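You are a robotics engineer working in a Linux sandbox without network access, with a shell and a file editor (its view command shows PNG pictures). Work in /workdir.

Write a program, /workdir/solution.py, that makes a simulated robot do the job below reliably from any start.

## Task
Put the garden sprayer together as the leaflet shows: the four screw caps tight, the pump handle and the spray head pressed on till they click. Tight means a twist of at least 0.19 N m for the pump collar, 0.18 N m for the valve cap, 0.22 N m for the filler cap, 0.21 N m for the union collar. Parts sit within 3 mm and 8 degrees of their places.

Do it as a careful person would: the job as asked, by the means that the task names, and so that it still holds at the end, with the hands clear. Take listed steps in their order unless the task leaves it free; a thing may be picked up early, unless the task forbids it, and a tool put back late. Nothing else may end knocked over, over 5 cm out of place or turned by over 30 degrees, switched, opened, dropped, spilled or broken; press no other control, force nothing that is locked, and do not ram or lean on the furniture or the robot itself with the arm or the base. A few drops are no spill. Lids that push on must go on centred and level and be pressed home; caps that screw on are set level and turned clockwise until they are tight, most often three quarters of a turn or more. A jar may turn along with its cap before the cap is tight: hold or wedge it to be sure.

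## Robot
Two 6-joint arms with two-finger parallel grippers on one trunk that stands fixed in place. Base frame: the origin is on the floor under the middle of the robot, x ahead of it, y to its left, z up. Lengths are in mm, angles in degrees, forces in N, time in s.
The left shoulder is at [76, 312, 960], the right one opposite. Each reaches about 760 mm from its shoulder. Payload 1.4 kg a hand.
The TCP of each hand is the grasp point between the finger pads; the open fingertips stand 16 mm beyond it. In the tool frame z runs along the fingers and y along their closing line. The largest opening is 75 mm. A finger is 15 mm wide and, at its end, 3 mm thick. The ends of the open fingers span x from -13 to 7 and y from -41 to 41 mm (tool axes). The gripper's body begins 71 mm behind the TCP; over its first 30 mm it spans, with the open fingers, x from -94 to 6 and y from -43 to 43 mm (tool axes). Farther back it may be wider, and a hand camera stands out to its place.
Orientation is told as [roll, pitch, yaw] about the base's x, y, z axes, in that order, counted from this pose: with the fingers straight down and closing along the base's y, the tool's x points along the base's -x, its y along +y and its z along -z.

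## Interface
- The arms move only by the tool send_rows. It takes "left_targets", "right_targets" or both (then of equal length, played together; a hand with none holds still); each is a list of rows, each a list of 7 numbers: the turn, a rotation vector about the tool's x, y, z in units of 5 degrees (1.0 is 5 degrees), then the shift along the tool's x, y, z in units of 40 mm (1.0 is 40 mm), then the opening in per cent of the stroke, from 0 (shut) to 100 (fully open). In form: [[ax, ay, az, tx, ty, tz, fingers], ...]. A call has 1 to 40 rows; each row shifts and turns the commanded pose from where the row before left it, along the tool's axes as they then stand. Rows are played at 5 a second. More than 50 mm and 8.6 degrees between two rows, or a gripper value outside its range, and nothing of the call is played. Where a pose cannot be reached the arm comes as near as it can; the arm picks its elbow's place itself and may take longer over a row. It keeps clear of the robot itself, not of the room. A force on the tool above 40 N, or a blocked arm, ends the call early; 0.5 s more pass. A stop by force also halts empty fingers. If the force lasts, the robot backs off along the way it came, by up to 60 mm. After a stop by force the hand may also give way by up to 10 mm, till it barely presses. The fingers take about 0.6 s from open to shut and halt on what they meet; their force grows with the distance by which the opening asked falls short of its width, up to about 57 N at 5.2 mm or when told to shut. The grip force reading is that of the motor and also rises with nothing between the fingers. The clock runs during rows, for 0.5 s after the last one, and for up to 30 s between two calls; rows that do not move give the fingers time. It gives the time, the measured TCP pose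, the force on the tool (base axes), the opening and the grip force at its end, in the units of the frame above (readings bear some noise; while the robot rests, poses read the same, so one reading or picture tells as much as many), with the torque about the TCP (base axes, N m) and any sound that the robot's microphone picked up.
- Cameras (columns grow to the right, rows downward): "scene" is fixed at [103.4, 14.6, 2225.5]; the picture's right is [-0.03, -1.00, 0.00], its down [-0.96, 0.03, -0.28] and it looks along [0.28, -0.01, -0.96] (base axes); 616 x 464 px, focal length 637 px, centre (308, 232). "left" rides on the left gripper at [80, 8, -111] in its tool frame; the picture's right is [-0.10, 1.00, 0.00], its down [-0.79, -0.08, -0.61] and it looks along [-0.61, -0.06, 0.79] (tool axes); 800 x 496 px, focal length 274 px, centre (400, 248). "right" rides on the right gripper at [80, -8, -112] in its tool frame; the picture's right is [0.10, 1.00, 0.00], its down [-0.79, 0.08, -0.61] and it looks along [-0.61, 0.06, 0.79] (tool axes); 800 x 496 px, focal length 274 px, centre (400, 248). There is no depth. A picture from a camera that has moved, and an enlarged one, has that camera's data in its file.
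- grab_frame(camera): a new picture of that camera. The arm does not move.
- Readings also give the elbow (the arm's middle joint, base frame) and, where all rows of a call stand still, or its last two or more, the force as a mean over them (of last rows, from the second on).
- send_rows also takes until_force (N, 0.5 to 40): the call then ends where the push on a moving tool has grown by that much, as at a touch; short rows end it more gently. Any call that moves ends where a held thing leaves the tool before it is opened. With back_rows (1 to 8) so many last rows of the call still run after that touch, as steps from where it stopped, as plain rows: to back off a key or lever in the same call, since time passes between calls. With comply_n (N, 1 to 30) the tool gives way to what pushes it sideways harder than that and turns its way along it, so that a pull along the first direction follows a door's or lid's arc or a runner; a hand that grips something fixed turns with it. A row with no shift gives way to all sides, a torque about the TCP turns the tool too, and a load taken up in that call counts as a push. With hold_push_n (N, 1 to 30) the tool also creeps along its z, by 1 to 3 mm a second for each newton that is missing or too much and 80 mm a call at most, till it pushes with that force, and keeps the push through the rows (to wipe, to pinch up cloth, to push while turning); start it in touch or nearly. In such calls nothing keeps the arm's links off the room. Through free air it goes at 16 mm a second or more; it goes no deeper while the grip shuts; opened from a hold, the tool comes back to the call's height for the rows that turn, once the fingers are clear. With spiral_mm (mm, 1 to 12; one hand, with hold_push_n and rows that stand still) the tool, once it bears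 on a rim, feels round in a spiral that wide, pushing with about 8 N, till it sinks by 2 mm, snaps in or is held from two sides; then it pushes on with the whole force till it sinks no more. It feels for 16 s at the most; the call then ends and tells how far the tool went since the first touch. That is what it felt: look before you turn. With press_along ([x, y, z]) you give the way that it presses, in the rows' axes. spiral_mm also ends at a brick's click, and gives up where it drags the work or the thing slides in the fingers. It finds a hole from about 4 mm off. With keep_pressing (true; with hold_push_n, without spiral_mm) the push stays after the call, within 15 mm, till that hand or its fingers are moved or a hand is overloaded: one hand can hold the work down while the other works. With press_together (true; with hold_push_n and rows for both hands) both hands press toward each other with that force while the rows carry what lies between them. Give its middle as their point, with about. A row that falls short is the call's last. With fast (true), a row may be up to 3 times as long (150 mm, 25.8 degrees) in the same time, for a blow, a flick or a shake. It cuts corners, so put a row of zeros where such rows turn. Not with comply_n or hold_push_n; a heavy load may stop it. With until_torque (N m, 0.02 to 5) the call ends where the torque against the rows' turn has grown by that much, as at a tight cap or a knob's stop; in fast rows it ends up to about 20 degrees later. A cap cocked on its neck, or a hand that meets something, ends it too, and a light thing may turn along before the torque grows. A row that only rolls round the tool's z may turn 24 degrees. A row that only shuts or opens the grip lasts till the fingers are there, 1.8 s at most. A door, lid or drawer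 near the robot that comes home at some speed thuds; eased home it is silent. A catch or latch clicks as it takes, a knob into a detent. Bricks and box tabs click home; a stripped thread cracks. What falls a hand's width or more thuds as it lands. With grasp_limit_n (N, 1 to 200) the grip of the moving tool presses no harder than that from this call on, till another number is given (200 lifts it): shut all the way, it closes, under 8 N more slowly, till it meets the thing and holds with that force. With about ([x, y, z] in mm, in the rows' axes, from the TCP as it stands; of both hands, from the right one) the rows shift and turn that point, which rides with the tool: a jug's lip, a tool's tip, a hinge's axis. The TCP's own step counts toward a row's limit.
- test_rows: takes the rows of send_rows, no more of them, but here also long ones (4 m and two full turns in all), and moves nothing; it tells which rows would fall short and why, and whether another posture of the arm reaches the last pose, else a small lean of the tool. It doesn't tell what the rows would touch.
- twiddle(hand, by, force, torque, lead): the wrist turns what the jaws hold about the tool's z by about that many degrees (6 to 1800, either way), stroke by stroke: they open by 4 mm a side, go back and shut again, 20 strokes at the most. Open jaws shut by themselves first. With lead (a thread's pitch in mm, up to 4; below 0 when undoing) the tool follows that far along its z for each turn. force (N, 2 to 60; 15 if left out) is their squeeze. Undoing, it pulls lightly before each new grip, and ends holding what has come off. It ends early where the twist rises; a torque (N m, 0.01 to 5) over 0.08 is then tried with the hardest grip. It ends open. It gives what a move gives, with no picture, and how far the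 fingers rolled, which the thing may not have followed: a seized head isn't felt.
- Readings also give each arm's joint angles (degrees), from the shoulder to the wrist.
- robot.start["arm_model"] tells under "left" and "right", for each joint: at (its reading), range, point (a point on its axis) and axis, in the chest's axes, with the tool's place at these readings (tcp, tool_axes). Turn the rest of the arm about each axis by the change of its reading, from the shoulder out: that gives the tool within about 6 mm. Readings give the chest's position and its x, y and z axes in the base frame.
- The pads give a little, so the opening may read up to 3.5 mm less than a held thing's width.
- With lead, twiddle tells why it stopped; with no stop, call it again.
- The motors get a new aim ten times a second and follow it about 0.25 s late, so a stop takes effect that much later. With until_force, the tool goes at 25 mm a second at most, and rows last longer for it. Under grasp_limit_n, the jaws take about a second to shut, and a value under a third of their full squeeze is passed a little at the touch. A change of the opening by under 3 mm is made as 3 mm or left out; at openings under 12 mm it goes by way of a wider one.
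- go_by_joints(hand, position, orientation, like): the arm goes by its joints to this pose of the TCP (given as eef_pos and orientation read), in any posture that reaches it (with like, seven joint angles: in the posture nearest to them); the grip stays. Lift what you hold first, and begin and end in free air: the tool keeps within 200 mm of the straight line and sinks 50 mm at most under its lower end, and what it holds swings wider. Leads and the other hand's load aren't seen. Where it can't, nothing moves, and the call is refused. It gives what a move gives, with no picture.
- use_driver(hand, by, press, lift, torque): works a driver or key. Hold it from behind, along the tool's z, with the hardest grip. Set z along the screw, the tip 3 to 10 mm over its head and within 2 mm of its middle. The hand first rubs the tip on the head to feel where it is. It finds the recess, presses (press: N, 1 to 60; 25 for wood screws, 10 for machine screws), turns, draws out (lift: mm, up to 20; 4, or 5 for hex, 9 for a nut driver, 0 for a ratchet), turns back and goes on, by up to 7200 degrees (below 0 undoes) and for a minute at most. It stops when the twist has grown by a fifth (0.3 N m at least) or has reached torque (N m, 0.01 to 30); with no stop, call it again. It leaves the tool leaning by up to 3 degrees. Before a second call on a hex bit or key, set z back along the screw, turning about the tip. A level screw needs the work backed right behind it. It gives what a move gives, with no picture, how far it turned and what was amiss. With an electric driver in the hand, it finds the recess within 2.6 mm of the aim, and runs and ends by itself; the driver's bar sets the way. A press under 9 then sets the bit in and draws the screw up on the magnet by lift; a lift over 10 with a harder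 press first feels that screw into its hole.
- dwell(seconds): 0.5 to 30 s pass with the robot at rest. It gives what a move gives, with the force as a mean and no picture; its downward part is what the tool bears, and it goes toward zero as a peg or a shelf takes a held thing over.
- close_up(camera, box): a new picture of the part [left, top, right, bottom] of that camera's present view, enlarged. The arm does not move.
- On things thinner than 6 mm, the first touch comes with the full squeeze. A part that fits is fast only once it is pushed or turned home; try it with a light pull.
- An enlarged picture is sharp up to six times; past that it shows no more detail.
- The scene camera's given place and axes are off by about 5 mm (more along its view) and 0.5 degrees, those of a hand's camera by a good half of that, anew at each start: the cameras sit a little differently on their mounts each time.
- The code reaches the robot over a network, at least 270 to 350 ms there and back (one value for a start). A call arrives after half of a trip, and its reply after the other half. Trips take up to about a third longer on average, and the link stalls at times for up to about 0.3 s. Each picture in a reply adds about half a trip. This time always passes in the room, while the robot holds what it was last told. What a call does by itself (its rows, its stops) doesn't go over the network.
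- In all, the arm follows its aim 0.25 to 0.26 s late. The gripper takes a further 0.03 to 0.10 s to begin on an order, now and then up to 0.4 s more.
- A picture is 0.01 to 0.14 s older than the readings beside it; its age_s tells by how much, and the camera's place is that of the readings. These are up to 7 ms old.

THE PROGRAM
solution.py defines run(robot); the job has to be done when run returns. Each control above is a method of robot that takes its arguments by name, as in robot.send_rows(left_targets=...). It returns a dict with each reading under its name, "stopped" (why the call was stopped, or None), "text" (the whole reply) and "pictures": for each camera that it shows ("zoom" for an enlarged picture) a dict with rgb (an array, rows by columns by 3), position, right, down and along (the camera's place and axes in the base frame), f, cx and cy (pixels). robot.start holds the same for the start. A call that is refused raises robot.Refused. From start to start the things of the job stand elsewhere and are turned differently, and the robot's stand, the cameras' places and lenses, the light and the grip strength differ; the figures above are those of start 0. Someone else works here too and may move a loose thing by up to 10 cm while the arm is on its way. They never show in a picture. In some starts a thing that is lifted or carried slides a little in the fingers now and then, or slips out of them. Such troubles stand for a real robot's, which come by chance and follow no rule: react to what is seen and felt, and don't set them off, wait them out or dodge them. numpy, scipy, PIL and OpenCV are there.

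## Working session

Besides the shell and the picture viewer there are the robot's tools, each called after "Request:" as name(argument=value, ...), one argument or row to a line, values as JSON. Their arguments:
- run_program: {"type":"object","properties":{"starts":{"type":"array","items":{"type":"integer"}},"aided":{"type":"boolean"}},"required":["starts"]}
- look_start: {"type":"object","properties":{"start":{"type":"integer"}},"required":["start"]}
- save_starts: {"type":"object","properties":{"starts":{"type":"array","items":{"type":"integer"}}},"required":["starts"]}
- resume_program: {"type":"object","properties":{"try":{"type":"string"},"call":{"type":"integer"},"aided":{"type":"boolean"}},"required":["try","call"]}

Start 0 reads:
time_s: 0.0
left_eef_pos: [253.0, 472.3, 1011.8]
left_orientation: [0.3, 0.0, 0.6]
left_contact_force: [0.4, 0.4, -0.2]
left_moment: [-0.04, -0.02, -0.03]
left_gripper_width: 74.9
left_finger_force: 0.1
left_joint angles: [-35.9, 4.8, 0.0, 92.4, 82.7, 90.2, -35.4]
left_elbow: [93.9, 324.9, 1223.0]
right_eef_pos: [267.6, -449.2, 1012.0]
right_orientation: [-0.5, 0.2, -0.5]
right_contact_force: [1.2, -0.2, 0.3]
right_moment: [0.04, -0.01, -0.02]
right_gripper_width: 74.9
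right_finger_force: 0.0
right_joint angles: [-30.5, 4.7, 0.0, 92.4, 82.8, 90.5, -29.9]
right_elbow: [96.0, -321.1, 1223.0]
chest position: [0.0, -0.0, 960.1]
chest axes: [[1.0, 0.0004, 0.0], [-0.0004, 1.0, 0.0], [0.0, 0.0, 1.0]]
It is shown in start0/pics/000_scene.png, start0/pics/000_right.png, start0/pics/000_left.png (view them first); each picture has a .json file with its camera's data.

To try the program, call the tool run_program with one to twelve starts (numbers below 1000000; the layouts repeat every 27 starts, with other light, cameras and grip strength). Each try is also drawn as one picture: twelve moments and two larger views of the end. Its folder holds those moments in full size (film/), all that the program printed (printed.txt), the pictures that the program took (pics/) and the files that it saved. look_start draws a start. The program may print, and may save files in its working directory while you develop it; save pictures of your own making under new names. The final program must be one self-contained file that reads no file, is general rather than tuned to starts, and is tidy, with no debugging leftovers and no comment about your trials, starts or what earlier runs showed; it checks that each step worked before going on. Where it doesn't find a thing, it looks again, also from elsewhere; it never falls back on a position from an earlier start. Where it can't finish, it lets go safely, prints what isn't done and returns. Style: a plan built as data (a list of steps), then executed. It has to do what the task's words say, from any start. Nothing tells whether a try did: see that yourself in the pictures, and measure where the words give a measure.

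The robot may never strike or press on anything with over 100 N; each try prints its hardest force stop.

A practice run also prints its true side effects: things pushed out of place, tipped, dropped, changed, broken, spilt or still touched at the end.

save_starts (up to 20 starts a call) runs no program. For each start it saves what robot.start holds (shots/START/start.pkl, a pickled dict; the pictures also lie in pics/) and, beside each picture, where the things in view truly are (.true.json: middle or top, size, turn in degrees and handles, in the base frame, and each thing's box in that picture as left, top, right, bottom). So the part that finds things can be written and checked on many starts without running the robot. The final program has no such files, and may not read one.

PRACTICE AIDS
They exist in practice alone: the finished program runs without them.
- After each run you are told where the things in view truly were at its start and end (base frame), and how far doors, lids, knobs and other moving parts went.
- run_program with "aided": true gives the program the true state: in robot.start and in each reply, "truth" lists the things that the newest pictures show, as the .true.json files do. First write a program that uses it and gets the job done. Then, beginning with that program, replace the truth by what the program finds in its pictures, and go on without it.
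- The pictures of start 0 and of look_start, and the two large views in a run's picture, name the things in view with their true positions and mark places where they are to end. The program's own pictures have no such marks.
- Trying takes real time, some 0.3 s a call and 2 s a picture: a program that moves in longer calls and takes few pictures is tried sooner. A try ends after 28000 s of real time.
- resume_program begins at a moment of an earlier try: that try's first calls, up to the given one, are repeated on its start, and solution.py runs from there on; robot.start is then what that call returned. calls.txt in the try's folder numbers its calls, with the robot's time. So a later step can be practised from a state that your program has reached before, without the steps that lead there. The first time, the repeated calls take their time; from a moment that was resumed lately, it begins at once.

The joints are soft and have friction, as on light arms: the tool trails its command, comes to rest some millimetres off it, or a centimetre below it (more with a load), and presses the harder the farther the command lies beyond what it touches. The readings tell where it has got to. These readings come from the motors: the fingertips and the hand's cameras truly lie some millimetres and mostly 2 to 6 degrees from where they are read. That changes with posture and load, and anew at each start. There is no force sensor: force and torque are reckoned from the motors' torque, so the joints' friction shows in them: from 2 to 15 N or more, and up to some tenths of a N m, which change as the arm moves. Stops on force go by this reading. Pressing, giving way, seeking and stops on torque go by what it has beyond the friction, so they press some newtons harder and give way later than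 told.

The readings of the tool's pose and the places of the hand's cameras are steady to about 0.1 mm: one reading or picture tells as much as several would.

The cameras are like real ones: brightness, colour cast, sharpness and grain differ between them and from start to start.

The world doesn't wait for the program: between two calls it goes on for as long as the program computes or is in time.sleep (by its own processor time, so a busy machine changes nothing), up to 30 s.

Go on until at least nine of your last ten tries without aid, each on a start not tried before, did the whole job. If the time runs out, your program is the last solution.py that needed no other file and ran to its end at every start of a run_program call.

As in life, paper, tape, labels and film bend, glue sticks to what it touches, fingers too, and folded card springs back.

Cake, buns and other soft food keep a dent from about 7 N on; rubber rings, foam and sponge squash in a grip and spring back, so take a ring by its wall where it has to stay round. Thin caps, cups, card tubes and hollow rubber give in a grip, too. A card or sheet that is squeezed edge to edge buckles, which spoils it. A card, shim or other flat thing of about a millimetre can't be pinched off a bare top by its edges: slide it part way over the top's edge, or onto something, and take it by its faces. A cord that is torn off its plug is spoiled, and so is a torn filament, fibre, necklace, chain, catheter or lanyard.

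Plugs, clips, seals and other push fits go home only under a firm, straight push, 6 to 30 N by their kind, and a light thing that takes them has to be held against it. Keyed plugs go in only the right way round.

```bash
cd /workdir; ls -laR . | head -50; cat start0/pics/*.json; nproc; free -g; python3 -V; pip list 2>/dev/null
```

```text
.:
total 16
drwxr-xr-x  4 agent agent 4096 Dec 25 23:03 .
drwxr-xr-x 22 root  root  4096 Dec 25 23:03 ..
drwxr-xr-x  2 agent agent 4096 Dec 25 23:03 pics
drwxr-xr-x  3 agent agent 4096 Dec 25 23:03 start0

./pics:
total 8
drwxr-xr-x 2 agent agent 4096 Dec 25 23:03 .
drwxr-xr-x 4 agent agent 4096 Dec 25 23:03 ..

./start0:
total 12
drwxr-xr-x 3 agent agent 4096 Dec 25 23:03 .
drwxr-xr-x 4 agent agent 4096 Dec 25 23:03 ..
drwxr-xr-x 2 agent agent 4096 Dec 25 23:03 pics

./start0/pics:
total 1520
drwxr-xr-x 2 agent agent   4096 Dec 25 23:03 .
drwxr-xr-x 3 agent agent   4096 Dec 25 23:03 ..
-rw-r--r-- 1 agent agent    197 Jan  1  1970 000_left.json
-rw-r--r-- 1 agent agent 459710 Jan  1  1970 000_left.png
-rw-r--r-- 1 agent agent    197 Jan  1  1970 000_right.json
-rw-r--r-- 1 agent agent 608643 Jan  1  1970 000_right.png
-rw-r--r-- 1 agent agent    194 Jan  1  1970 000_scene.json
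-rw-r--r-- 1 agent agent 460140 Jan  1  1970 000_scene.png
{"position": [172.7, 479.2, 1122.8], "right": [0.0872, 0.9962, 0.0049], "down": [0.7874, -0.0719, 0.6124], "along": [0.6103, -0.0495, -0.7906], "f": 274.0, "cx": 400.0, "cy": 248.0, "age_s": 0.029}{"position": [187.3, -455.0, 1124.4], "right": [-0.0878, 0.9961, -0.0081], "down": [0.7894, 0.0746, 0.6092], "along": [0.6075, 0.047, -0.7929], "f": 274.0, "cx": 400.0, "cy": 248.0, "age_s": 0.046}{"position": [103.4, 14.6, 2225.5], "right": [-0.0298, -0.9996, 0.0], "down": [-0.96, 0.0286, -0.2786], "along": [0.2784, -0.0083, -0.9604], "f": 637.4, "cx": 308.0, "cy": 232.0, "age_s": 0.119}2
               total        used        free      shared  buff/cache   available
Mem:               3           0           3           0           0           3
Swap:              0           0           0
Python 3.13.15
```

View /workdir/start0/pics/000_scene.png

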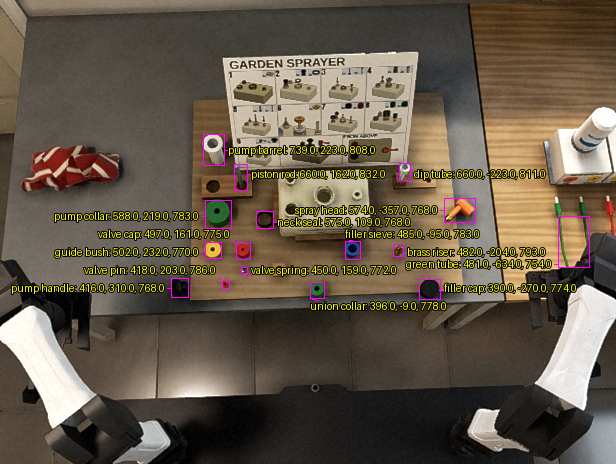

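View /workdir/start0/pics/000_right.png

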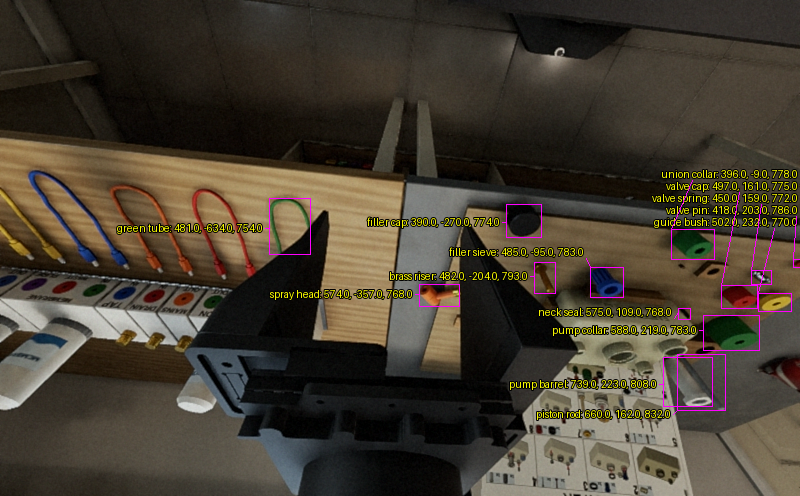

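View /workdir/start0/pics/000_left.png

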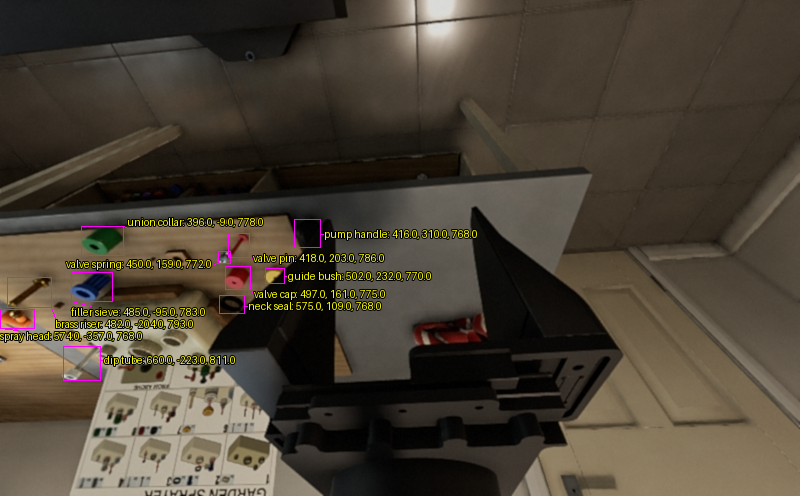

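```bash
cd /workdir; cat > solution.py <<'E'
import numpy as np, pickle
from PIL import Image
def run(robot):
    s=robot.start
    print({k:v for k,v in s.items() if k not in('pictures',)})
    for i,b in enumerate([[215,45,425,175],[220,65,325,140],[320,62,425,137],[220,105,325,180],[320,105,425,180],[270,160,375,240],[190,125,293,202],[165,190,295,305],[295,215,450,310],[380,150,483,228]]):
        r=robot.close_up(camera='scene',box=b)
        p=r['pictures']['zoom']
        print(b,p['rgb'].shape,{k:v for k,v in p.items() if k!='rgb'})
        Image.fromarray(p['rgb']).save(f'z{i}.png')
    print(r['text'])
E
```

```text
(no output)
```

Request:
run_program(
  starts=[0],
  aided=true,
)

```text
start 0: the program ran to its end; ended at 6 s after 10 calls; force stops 0; side effects: none; picture: runs/001_start0/film.png
truly, at the start (base frame, mm): neck seal middle [575.0, 109.0, 768.0], turned 79.0 degrees; pump barrel middle [739.0, 223.0, 808.0], turned 123.0 degrees; piston rod middle [660.0, 162.0, 832.0], turned -90.0 degrees; guide bush middle [502.0, 232.0, 770.0], turned 33.0 degrees; valve pin middle [418.0, 203.0, 786.0], turned 91.0 degrees; valve spring middle [450.0, 159.0, 772.0], turned 0.0 degrees; filler sieve middle [485.0, -95.0, 783.0], turned -20.0 degrees; dip tube middle [660.0, -223.0, 811.0], turned -90.0 degrees; brass riser middle [482.0, -204.0, 793.0], turned 161.0 degrees; pump collar middle [588.0, 219.0, 783.0], turned 137.0 degrees; pump handle middle [416.0, 310.0, 768.0], turned -24.0 degrees; valve cap middle [497.0, 161.0, 775.0], turned 3.0 degrees; filler cap middle [390.0, -270.0, 774.0], turned 97.0 degrees; union collar middle [396.0, -9.0, 778.0], turned 110.0 degrees; spray head middle [574.0, -357.0,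 768.0], turned 132.0 degrees; green tube middle [481.0, -634.0, 754.0]
truly, at the end (base frame, mm): neck seal middle [575.0, 109.0, 768.0], turned 79.0 degrees; pump barrel middle [739.0, 223.0, 808.0], turned 123.0 degrees; piston rod middle [660.0, 162.0, 832.0], turned -90.0 degrees; guide bush middle [502.0, 232.0, 770.0], turned 33.0 degrees; valve pin middle [418.0, 203.0, 786.0], turned 91.0 degrees; valve spring middle [450.0, 159.0, 772.0], turned 0.0 degrees; filler sieve middle [485.0, -95.0, 783.0], turned -20.0 degrees; dip tube middle [660.0, -223.0, 811.0], turned -90.0 degrees; brass riser middle [482.0, -204.0, 793.0], turned 161.0 degrees; pump collar middle [588.0, 219.0, 783.0], turned 137.0 degrees; pump handle middle [416.0, 310.0, 768.0], turned -24.0 degrees; valve cap middle [497.0, 161.0, 775.0], turned 3.0 degrees; filler cap middle [390.0, -270.0, 774.0], turned 97.0 degrees; union collar middle [396.0, -9.0, 778.0], turned 110.0 degrees; spray head middle [574.0, -357.0, 768.0], turned 132.0 degrees; green tube middle [481.0, -634.0, 754.0]
y': 589.9, 'age_s': 0.108}
[220, 65, 325, 140] (464, 616, 3) {'position': array([ 103.4,   14.6, 2225.5]), 'right': array([-0.0298, -0.9996,  0.    ]), 'down': array([-0.96  ,  0.0286, -0.2786]), 'along': array([ 0.2784, -0.0083, -0.9604]), 'f': 3739.5, 'cx': 516.3, 'cy': 991.7, 'age_s': 0.09}
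[320, 62, 425, 137] (464, 616, 3) {'position': array([ 103.4,   14.6, 2225.5]), 'right': array([-0.0298, -0.9996,  0.    ]), 'down': array([-0.96  ,  0.0286, -0.2786]), 'along': array([ 0.2784, -0.0083, -0.9604]), 'f': 3739.5, 'cx': -70.4, 'cy': 1009.3, 'age_s': 0.061}
[220, 105, 325, 180] (464, 616, 3) {'position': array([ 103.4,   14.6, 2225.5]), 'right': array([-0.0298, -0.9996,  0.    ]), 'down': array([-0.96  ,  0.0286, -0.2786]), 'along': array([ 0.2784, -0.0083, -0.9604]), 'f': 3739.5, 'cx': 516.3, 'cy': 757.1, 'age_s': 0.08}
[320, 105, 425, 180] (464, 616, 3) {'position': array([ 103.4,   14.6, 2225.5]), 'right': array([-0.0298, -0.9996,  0.    ]), 'down': array([-0.96  ,  0.0286, -0.2786]), 'along': array([ 0.2784, -0.0083, -0.9604]), 'f': 3739.5, 'cx': -70.4, 'cy': 757.1, 'age_s': 0.108}
[270, 160, 375, 240] (464, 616, 3) {'position': array([ 103.4,   14.6, 2225.5]), 'right': array([-0.0298, -0.9996,  0.    ]), 'down': array([-0.96  ,  0.0286, -0.2786]), 'along': array([ 0.2784, -0.0083, -0.9604]), 'f': 3697.0, 'cx': 223.9, 'cy': 417.6, 'age_s': 0.113}
[190, 125, 293, 202] (464, 616, 3) {'position': array([ 103.4,   14.6, 2225.5]), 'right': array([-0.0298, -0.9996,  0.    ]), 'down': array([-0.96  ,  0.0286, -0.2786]), 'along': array([ 0.2784, -0.0083, -0.9604]), 'f': 3812.1, 'cx': 705.7, 'cy': 641.7, 'age_s': 0.084}
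[165, 190, 295, 305] (464, 616, 3) {'position': array([ 103.4,   14.6, 2225.5]), 'right': array([-0.0298, -0.9996,  0.    ]), 'down': array([-0.96  ,  0.0286, -0.2786]), 'along': array([ 0.2784, -0.0083, -0.9604]), 'f': 2571.8, 'cx': 622.7, 'cy': 169.5, 'age_s': 0.113}
[295, 215, 450, 310] (464, 616, 3) {'position': array([ 103.4,   14.6, 2225.5]), 'right': array([-0.0298, -0.9996,  0.    ]), 'down': array([-0.96  ,  0.0286, -0.2786]), 'along': array([ 0.2784, -0.0083, -0.9604]), 'f': 2533.2, 'cx': 51.7, 'cy': 110.8, 'age_s': 0.077}
[380, 150, 483, 228] (464, 616, 3) {'position': array([ 103.4,   14.6, 2225.5]), 'right': array([-0.0298, -0.9996,  0.    ]), 'down': array([-0.96  ,  0.0286, -0.2786]), 'along': array([ 0.2784, -0.0083, -0.9604]), 'f': 3791.8, 'cx': -426.7, 'cy': 487.8, 'age_s': 0.069}
5.95 times; it has an f, cx and cy of its own
```

Request:
save_starts(
  starts=[0,1,2,3,4,5,6,7,8,9,10,11,12,13],
)

```text
shots/0: start.pkl, pics/000_scene.true.json, pics/000_right.true.json, pics/000_left.true.json
shots/1: start.pkl, pics/000_scene.true.json, pics/000_right.true.json, pics/000_left.true.json
shots/2: start.pkl, pics/000_scene.true.json, pics/000_right.true.json, pics/000_left.true.json
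shots/3: start.pkl, pics/000_scene.true.json, pics/000_right.true.json, pics/000_left.true.json
shots/4: start.pkl, pics/000_scene.true.json, pics/000_right.true.json, pics/000_left.true.json
shots/5: start.pkl, pics/000_scene.true.json, pics/000_right.true.json, pics/000_left.true.json
shots/6: start.pkl, pics/000_scene.true.json, pics/000_right.true.json, pics/000_left.true.json
shots/7: start.pkl, pics/000_scene.true.json, pics/000_right.true.json, pics/000_left.true.json
shots/8: start.pkl, pics/000_scene.true.json, pics/000_right.true.json, pics/000_left.true.json
shots/9: start.pkl, pics/000_scene.true.json, pics/000_right.true.json, pics/000_left.true.json
shots/10: start.pkl, pics/000_scene.true.json, pics/000_right.true.json, pics/000_left.true.json
shots/11: start.pkl, pics/000_scene.true.json, pics/000_right.true.json, pics/000_left.true.json
shots/12: start.pkl, pics/000_scene.true.json, pics/000_right.true.json, pics/000_left.true.json
shots/13: start.pkl, pics/000_scene.true.json, pics/000_right.true.json, pics/000_left.true.json
```

```bash
cd /workdir; ls -R runs/001_start0; head -c 7000 runs/001_start0/printed.txt; echo; cat runs/001_start0/calls.txt; cat shots/0/pics/000_scene.true.json
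```

```text
runs/001_start0:
calls.txt
film
film.png
pics
printed.txt
solution.py
z0.png
z1.png
z2.png
z3.png
z4.png
z5.png
z6.png
z7.png
z8.png
z9.png

runs/001_start0/film:
00_0s.png
01_0s.png
02_0s.png
03_5s.png
04_5s.png
05_5s.png
06_5s.png
07_5s.png
08_5s.png
09_6s.png
10_6s.png
11_6s.png

runs/001_start0/pics:
000_left.json
000_left.png
000_right.json
000_right.png
000_scene.json
000_scene.png
001_zoom.json
001_zoom.png
002_zoom.json
002_zoom.png
003_zoom.json
003_zoom.png
004_zoom.json
004_zoom.png
005_zoom.json
005_zoom.png
006_zoom.json
006_zoom.png
007_zoom.json
007_zoom.png
008_zoom.json
008_zoom.png
009_zoom.json
009_zoom.png
011_zoom.json
011_zoom.png
{'stopped': None, 'text': 'time_s: 0.0\nleft_eef_pos: [253.0, 472.3, 1011.8]\nleft_orientation: [0.3, 0.0, 0.6]\nleft_contact_force: [0.4, 0.4, -0.2]\nleft_moment: [-0.04, -0.02, -0.03]\nleft_gripper_width: 74.9\nleft_finger_force: 0.1\nleft_joint angles: [-35.9, 4.8, 0.0, 92.4, 82.7, 90.2, -35.4]\nleft_elbow: [93.9, 324.9, 1223.0]\nright_eef_pos: [267.6, -449.2, 1012.0]\nright_orientation: [-0.5, 0.2, -0.5]\nright_contact_force: [1.2, -0.2, 0.3]\nright_moment: [0.04, -0.01, -0.02]\nright_gripper_width: 74.9\nright_finger_force: 0.0\nright_joint angles: [-30.5, 4.7, 0.0, 92.4, 82.8, 90.5, -29.9]\nright_elbow: [96.0, -321.1, 1223.0]\nchest position: [0.0, -0.0, 960.1]\nchest axes: [[1.0, 0.0004, 0.0], [-0.0004, 1.0, 0.0], [0.0, 0.0, 1.0]]', 'time_s': 0.0, 'left_eef_pos': [253.0, 472.3, 1011.8], 'left_orientation': [0.3, 0.0, 0.6], 'left_contact_force': [0.4, 0.4, -0.2], 'left_moment': [-0.04, -0.02, -0.03], 'left_gripper_width': 74.9, 'left_finger_force': 0.1, 'left_joint angles': [-35.9, 4.8, 0.0, 92.4, 82.7, 90.2, -35.4], 'left_elbow': [93.9, 324.9, 1223.0], 'right_eef_pos': [267.6, -449.2, 1012.0], 'right_orientation':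 [-0.5, 0.2, -0.5], 'right_contact_force': [1.2, -0.2, 0.3], 'right_moment': [0.04, -0.01, -0.02], 'right_gripper_width': 74.9, 'right_finger_force': 0.0, 'right_joint angles': [-30.5, 4.7, 0.0, 92.4, 82.8, 90.5, -29.9], 'right_elbow': [96.0, -321.1, 1223.0], 'chest position': [0.0, -0.0, 960.1], 'chest axes': [[1.0, 0.0004, 0.0], [-0.0004, 1.0, 0.0], [0.0, 0.0, 1.0]], 'truth': [{'name': 'neck seal', 'centre': [575.0, 109.0, 768.0], 'size': [41.0, 41.0, 12.0], 'yaw': 79.0, 'tilt': 0, 'foot_top_z': [762.0, 774.0]}, {'name': 'pump barrel', 'centre': [739.0, 223.0, 808.0], 'size': [46.0, 46.0, 93.0], 'yaw': 123.0, 'tilt': 0, 'foot_top_z': [762.0, 855.0]}, {'name': 'piston rod', 'centre': [660.0, 162.0, 832.0], 'size': [25.0, 25.0, 140.0], 'yaw': -90.0, 'tilt': 0, 'foot_top_z': [762.0, 902.0]}, {'name': 'guide bush', 'centre': [502.0, 232.0, 770.0], 'size': [38.0, 38.0, 17.0], 'yaw': 33.0, 'tilt': 0, 'foot_top_z': [762.0, 779.0]}, {'name': 'valve pin', 'centre': [418.0, 203.0, 786.0], 'size': [15.0, 15.0, 48.0], 'yaw': 91.0, 'tilt': 0, 'foot_top_z': [762.0, 810.0]}, {'name': 'valve spring', 'centre': [450.0, 159.0, 772.0], 'size': [13.0, 13.0, 20.0], 'yaw': 0.0, 'tilt': 0, 'foot_top_z': [762.0, 782.0]}, {'name': 'filler sieve', 'centre': [485.0, -95.0, 783.0], 'size': [34.0, 34.0, 43.0], 'yaw': -20.0, 'tilt': 0, 'foot_top_z': [762.0, 805.0]}, {'name': 'dip tube', 'centre': [660.0, -223.0, 811.0], 'size': [22.0, 22.0, 99.0], 'yaw': -90.0, 'tilt': 0, 'foot_top_z': [762.0, 861.0]}, {'name': 'brass riser', 'centre': [482.0, -204.0, 793.0], 'size': [21.0, 21.0, 62.0], 'yaw': 161.0, 'tilt': 0, 'foot_top_z': [762.0, 824.0]}, {'name': 'pump collar', 'centre': [588.0, 219.0, 783.0], 'size': [58.0, 58.0, 43.0], 'yaw': 137.0, 'tilt': 0, 'foot_top_z': [762.0, 805.0]}, {'name': 'pump handle',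 'centre': [416.0, 310.0, 768.0], 'size': [44.0, 44.0, 30.0], 'yaw': -24.0, 'tilt': 62, 'foot_top_z': [734.0, 801.0]}, {'name': 'valve cap', 'centre': [497.0, 161.0, 775.0], 'size': [32.0, 32.0, 26.0], 'yaw': 3.0, 'tilt': 0, 'foot_top_z': [762.0, 788.0]}, {'name': 'filler cap', 'centre': [390.0, -270.0, 774.0], 'size': [44.0, 44.0, 24.0], 'yaw': 97.0, 'tilt': 0, 'foot_top_z': [762.0, 786.0]}, {'name': 'union collar', 'centre': [396.0, -9.0, 778.0], 'size': [33.0, 33.0, 32.0], 'yaw': 110.0, 'tilt': 0, 'foot_top_z': [762.0, 794.0]}, {'name': 'spray head', 'centre': [574.0, -357.0, 768.0], 'size': [77.0, 26.0, 42.0], 'yaw': 132.0, 'tilt': 90, 'foot_top_z': [747.0, 790.0]}, {'name': 'green tube', 'centre': [481.0, -634.0, 754.0], 'corners': [[418.0, -615.0, 753.0], [418.0, -652.0, 753.0], [560.0, -664.0, 756.0], [560.0, -604.0, 756.0]], 'top_z': 756.0}], 'arm_model': {'left': {'at': [-35.94, 4.81, 0.0, 92.38, 82.66, 90.23, -35.36], 'range': [[-148.0, 173.0], [-88.0, 118.0], [0.0, 0.0], [2.0, 175.0], [-88.0, 88.0], [2.0, 178.0], [-118.0, 118.0]], 'point': [[60.0, 300.0, -40.9], [76.2, 311.7, 0.0], [76.2, 311.7, 0.0], [94.1, 324.7, 263.1], [297.0, 471.8, 292.0], [329.1, 495.1, 218.1], [297.1, 472.1, 182.7]], 'axis': [[0.0, 0.0, -1.0], [-0.587, 0.8096, 0.0], [0.0, 0.0, 0.0], [-0.587, 0.8096, 0.0], [-0.587, 0.8096, 0.0], [0.8096, 0.587, 0.0028], [0.0001, -0.0049, 1.0]], 'slides': [False, False, False, False, False, False, False], 'tcp': [253.1, 472.3, 51.7], 'tool_axes': [[-0.9999, -0.0103, 0.0001], [-0.0103, 0.9999, 0.0049], [-0.0001, 0.0049, -1.0]]}, 'right': {'at': [-30.51, 4.72, 0.0, 92.42, 82.79, 90.52, -29.95], 'range': [[-148.0, 173.0], [-88.0, 118.0], [0.0, 0.0], [2.0, 175.0], [-88.0, 88.0], [2.0, 178.0], [-118.0, 118.0]], 'point': [[60.0, -300.0, -40.9], [77.2, -310.1,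 0.0], [77.2, -310.1, 0.0], [96.0, -321.2, 263.1], [311.8, -448.4, 292.2], [345.9, -468.5, 218.2], [311.8, -448.8, 182.9]], 'axis': [[0.0, 0.0, 1.0], [0.5078, 0.8615, 0.0], [0.0, 0.0, 0.0], [0.5078, 0.8615, 0.0], [0.5078, 0.8615, 0.0], [-0.8615, 0.5078, -0.0011], [-0.0037, -0.0083, -1.0]], 'slides': [False, False, False, False, False, False, False], 'tcp': [267.3, -449.4, 52.0], 'tool_axes': [[-0.9999, 0.0099, 0.0036], [0.0099, 0.9999, -0.0084], [-0.0037, -0.0083, -1.0]]}}}
[215, 45, 425, 175] (464, 616, 3) {'position': array([ 103.4,   14.6, 2225.5]), 'right': array([-0.0298, -0.9996,  0.    ]), 'down': array([-0.96  ,  0.0286, -0.2786]), 'along': array([ 0.2784, -0.0083, -0.9604]), 'f': 1869.7, 'cx': 272.8, 'cy': 589.9, 'age_s': 0.108}
[220, 65, 325, 140] (464, 616, 3) {'position': array([ 103.4,   14.6, 2225.5]), 'right': array([-0.0298, -0.9996,  0.    ]), 'down': array([-0.96  ,  0.0286, -0.2786]), 'along': array([ 0.2784, -0.0083, -0.9604]), 'f': 3739.5, 'cx': 516.3, 'cy': 991.7, 'age_s': 0.09}
[320, 62, 425, 137] (464, 616, 3) {'position': array([ 103.4,   14.6, 2225.5]), 'right': array([-0.0298, -0.9996,  0.    ]), 'down': array([-0.96  ,  0.0286, -0.2786]), 'along': array([ 0.2784, -0.0083, -0.9604]), 'f': 3739.5, 'cx': -70.4, 'cy': 1009.3, 'age_s': 0.061}
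[220, 105, 325, 180] (464, 616, 3) {'position': array([ 103.4,   14.6, 2225.5]), 'right': array([-0.0298, -0.9996,  0.    ]), 'down': array([-0.96  ,  0.0286, -0.2786]), 'along': array([ 0.2784, -0.0083, -0.9604]), 'f': 3739.5, 'cx': 516.3, 'cy': 757.1, 'age_s': 0.08}
[320, 105, 425, 180] (464, 616, 3) {'position': array([ 103.4,   14.6, 2225.5]), 'right': array([-0.0298, -0.9996,  0.    ]), 'down': array([-0.96  ,  0.0286, -0.2786]), 'along': array([ 0.2784, -0.0083, -0.9604]), 'f': 3739.5, 'cx': -70.4, 'cy': 757.1, 'age_s': 0.108}
[270, 160, 375, 240] (464, 616, 3) {'position': array([ 103.4,   14.6, 2225.5]), 'right': array([-0.0298, -0.9996,  0.    ]), 'down': array([-0.96  ,  0.0286, -0.2786]), 'along': array([ 0.2784, -0.0083, -0.9604]), 'f': 3697.0, 'cx': 223.9, 'cy': 417.6, 'age_s': 0.113}
[190, 125, 293, 202] (464, 616, 3) {'position': array([ 103.4,   14.6, 2225.5]), 'right': array([-0.0298, -0.9996,  0.    ]), 'down': array([-0.96  ,  0.0286, -0
1 0.2 s close_up
2 0.8 s close_up
3 1.5 s close_up
4 2.1 s close_up
5 2.7 s close_up
6 3.5 s close_up
7 4.1 s close_up
8 4.7 s close_up
9 5.4 s close_up
10 6.1 s close_up
{"time_s": 0.0, "things": [{"name": "neck seal", "centre": [575.0, 109.0, 768.0], "size": [41.0, 41.0, 12.0], "yaw": 79.0, "tilt": 0, "foot_top_z": [762.0, 774.0], "box": [256, 211, 273, 228]}, {"name": "pump barrel", "centre": [739.0, 223.0, 808.0], "size": [46.0, 46.0, 93.0], "yaw": 123.0, "tilt": 0, "foot_top_z": [762.0, 855.0], "box": [203, 134, 224, 165]}, {"name": "piston rod", "centre": [660.0, 162.0, 832.0], "size": [25.0, 25.0, 140.0], "yaw": -90.0, "tilt": 0, "foot_top_z": [762.0, 902.0], "box": [234, 164, 247, 190]}, {"name": "guide bush", "centre": [502.0, 232.0, 770.0], "size": [38.0, 38.0, 17.0], "yaw": 33.0, "tilt": 0, "foot_top_z": [762.0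, 779.0], "box": [205, 242, 221, 258]}, {"name": "valve pin", "centre": [418.0, 203.0, 786.0], "size": [15.0, 15.0, 48.0], "yaw": 91.0, "tilt": 0, "foot_top_z": [762.0, 810.0], "box": [222, 280, 229, 288]}, {"name": "valve spring", "centre": [450.0, 159.0, 772.0], "size": [13.0, 13.0, 20.0], "yaw": 0.0, "tilt": 0, "foot_top_z": [762.0, 782.0], "box": [241, 267, 247, 274]}, {"name": "filler sieve", "centre": [485.0, -95.0, 783.0], "size": [34.0, 34.0, 43.0], "yaw": -20.0, "tilt": 0, "foot_top_z": [762.0, 805.0], "box": [345, 241, 360, 259]}, {"name": "dip tube", "centre": [660.0, -223.0, 811.0], "size": [22.0, 22.0, 99.0], "yaw": -90.0, "tilt": 0, "foot_top_z": [762.0, 861.0], "box": [399, 163, 410, 180]}, {"name": "brass riser", "centre": [482.0, -204.0, 793.0], "size": [21.0, 21.0, 62.0], "yaw": 161.0, "tilt": 0, "foot_top_z": [762.0, 824.0], "box": [393, 244, 403, 256]}, {"name": "pump collar", "centre": [588.0, 219.0, 783.0], "size": [58.0, 58.0, 43.0], "yaw": 137.0, "tilt": 0, "foot_top_z": [762.0, 805.0], "box": [205, 200, 231, 228]}, {"name": "pump handle", "centre": [416.0, 310.0, 768.0], "size": [44.0, 44.0, 30.0], "yaw": -24.0, "tilt": 62, "foot_top_z": [734.0, 801.0], "box": [171, 278, 188, 297]}, {"name": "valve cap", "centre": [497.0, 161.0, 775.0], "size": [32.0, 32.0, 26.0], "yaw": 3.0, "tilt": 0, "foot_top_z": [762.0, 788.0], "box": [236, 243, 250, 259]}, {"name": "filler cap", "centre": [390.0, -270.0, 774.0], "size": [44.0, 44.0, 24.0], "yaw": 97.0, "tilt": 0, "foot_top_z": [762.0, 786.0], "box": [419, 279, 440, 299]}, {"name": "union collar", "centre": [396.0, -9.0, 778.0], "size": [33.0, 33.0, 32.0], "yaw": 110.0, "tilt": 0, "foot_top_z": [762.0, 794.0], "box": [310, 282, 324, 298]}, {"name": "spray head", "centre": [574.0, -357.0, 768.0], "size": [77.0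, 26.0, 42.0], "yaw": 132.0, "tilt": 90, "foot_top_z": [747.0, 790.0], "box": [444, 198, 475, 222]}, {"name": "green tube", "centre": [481.0, -634.0, 754.0], "corners": [[418.0, -615.0, 753.0], [418.0, -652.0, 753.0], [560.0, -664.0, 756.0], [560.0, -604.0, 756.0]], "top_z": 756.0, "box": [558, 216, 589, 267]}]}
```

```bash
cd /workdir; cat > mont.py <<'E'
import sys
from PIL import Image, ImageDraw
def mont(files,out,cols=2,scale=1.0,labels=None):
    ims=[Image.open(f).convert('RGB') if isinstance(f,str) else Image.fromarray(f) for f in files]
    ims=[i.resize((int(i.width*scale),int(i.height*scale)),Image.LANCZOS) for i in ims]
    w=max(i.width for i in ims);h=max(i.height for i in ims)
    rows=(len(ims)+cols-1)//cols
    M=Image.new('RGB',(w*cols,h*rows))
    for k,i in enumerate(ims):
        M.paste(i,((k%cols)*w,(k//cols)*h))
        if labels: ImageDraw.Draw(M).text(((k%cols)*w+3,(k//cols)*h+3),str(labels[k]),fill=(255,255,0))
    M.save(out)
if __name__=='__main__':
    out=sys.argv[1];cols=int(sys.argv[2]);sc=float(sys.argv[3])
    mont(sys.argv[4:],out,cols,sc,[f.split('/')[-1] if len(set(x.split('/')[-1] for x in sys.argv[4:]))>1 else f for f in sys.argv[4:]])
E
cd runs/001_start0; python3 ../../mont.py /tmp/a.png 2 1.3 z1.png z2.png z3.png z4.png;  python3 ../../mont.py /tmp/b.png 2 1.0 z5.png z6.png z7.png z8.png z9.png z0.png
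```

```text
(no output)
```

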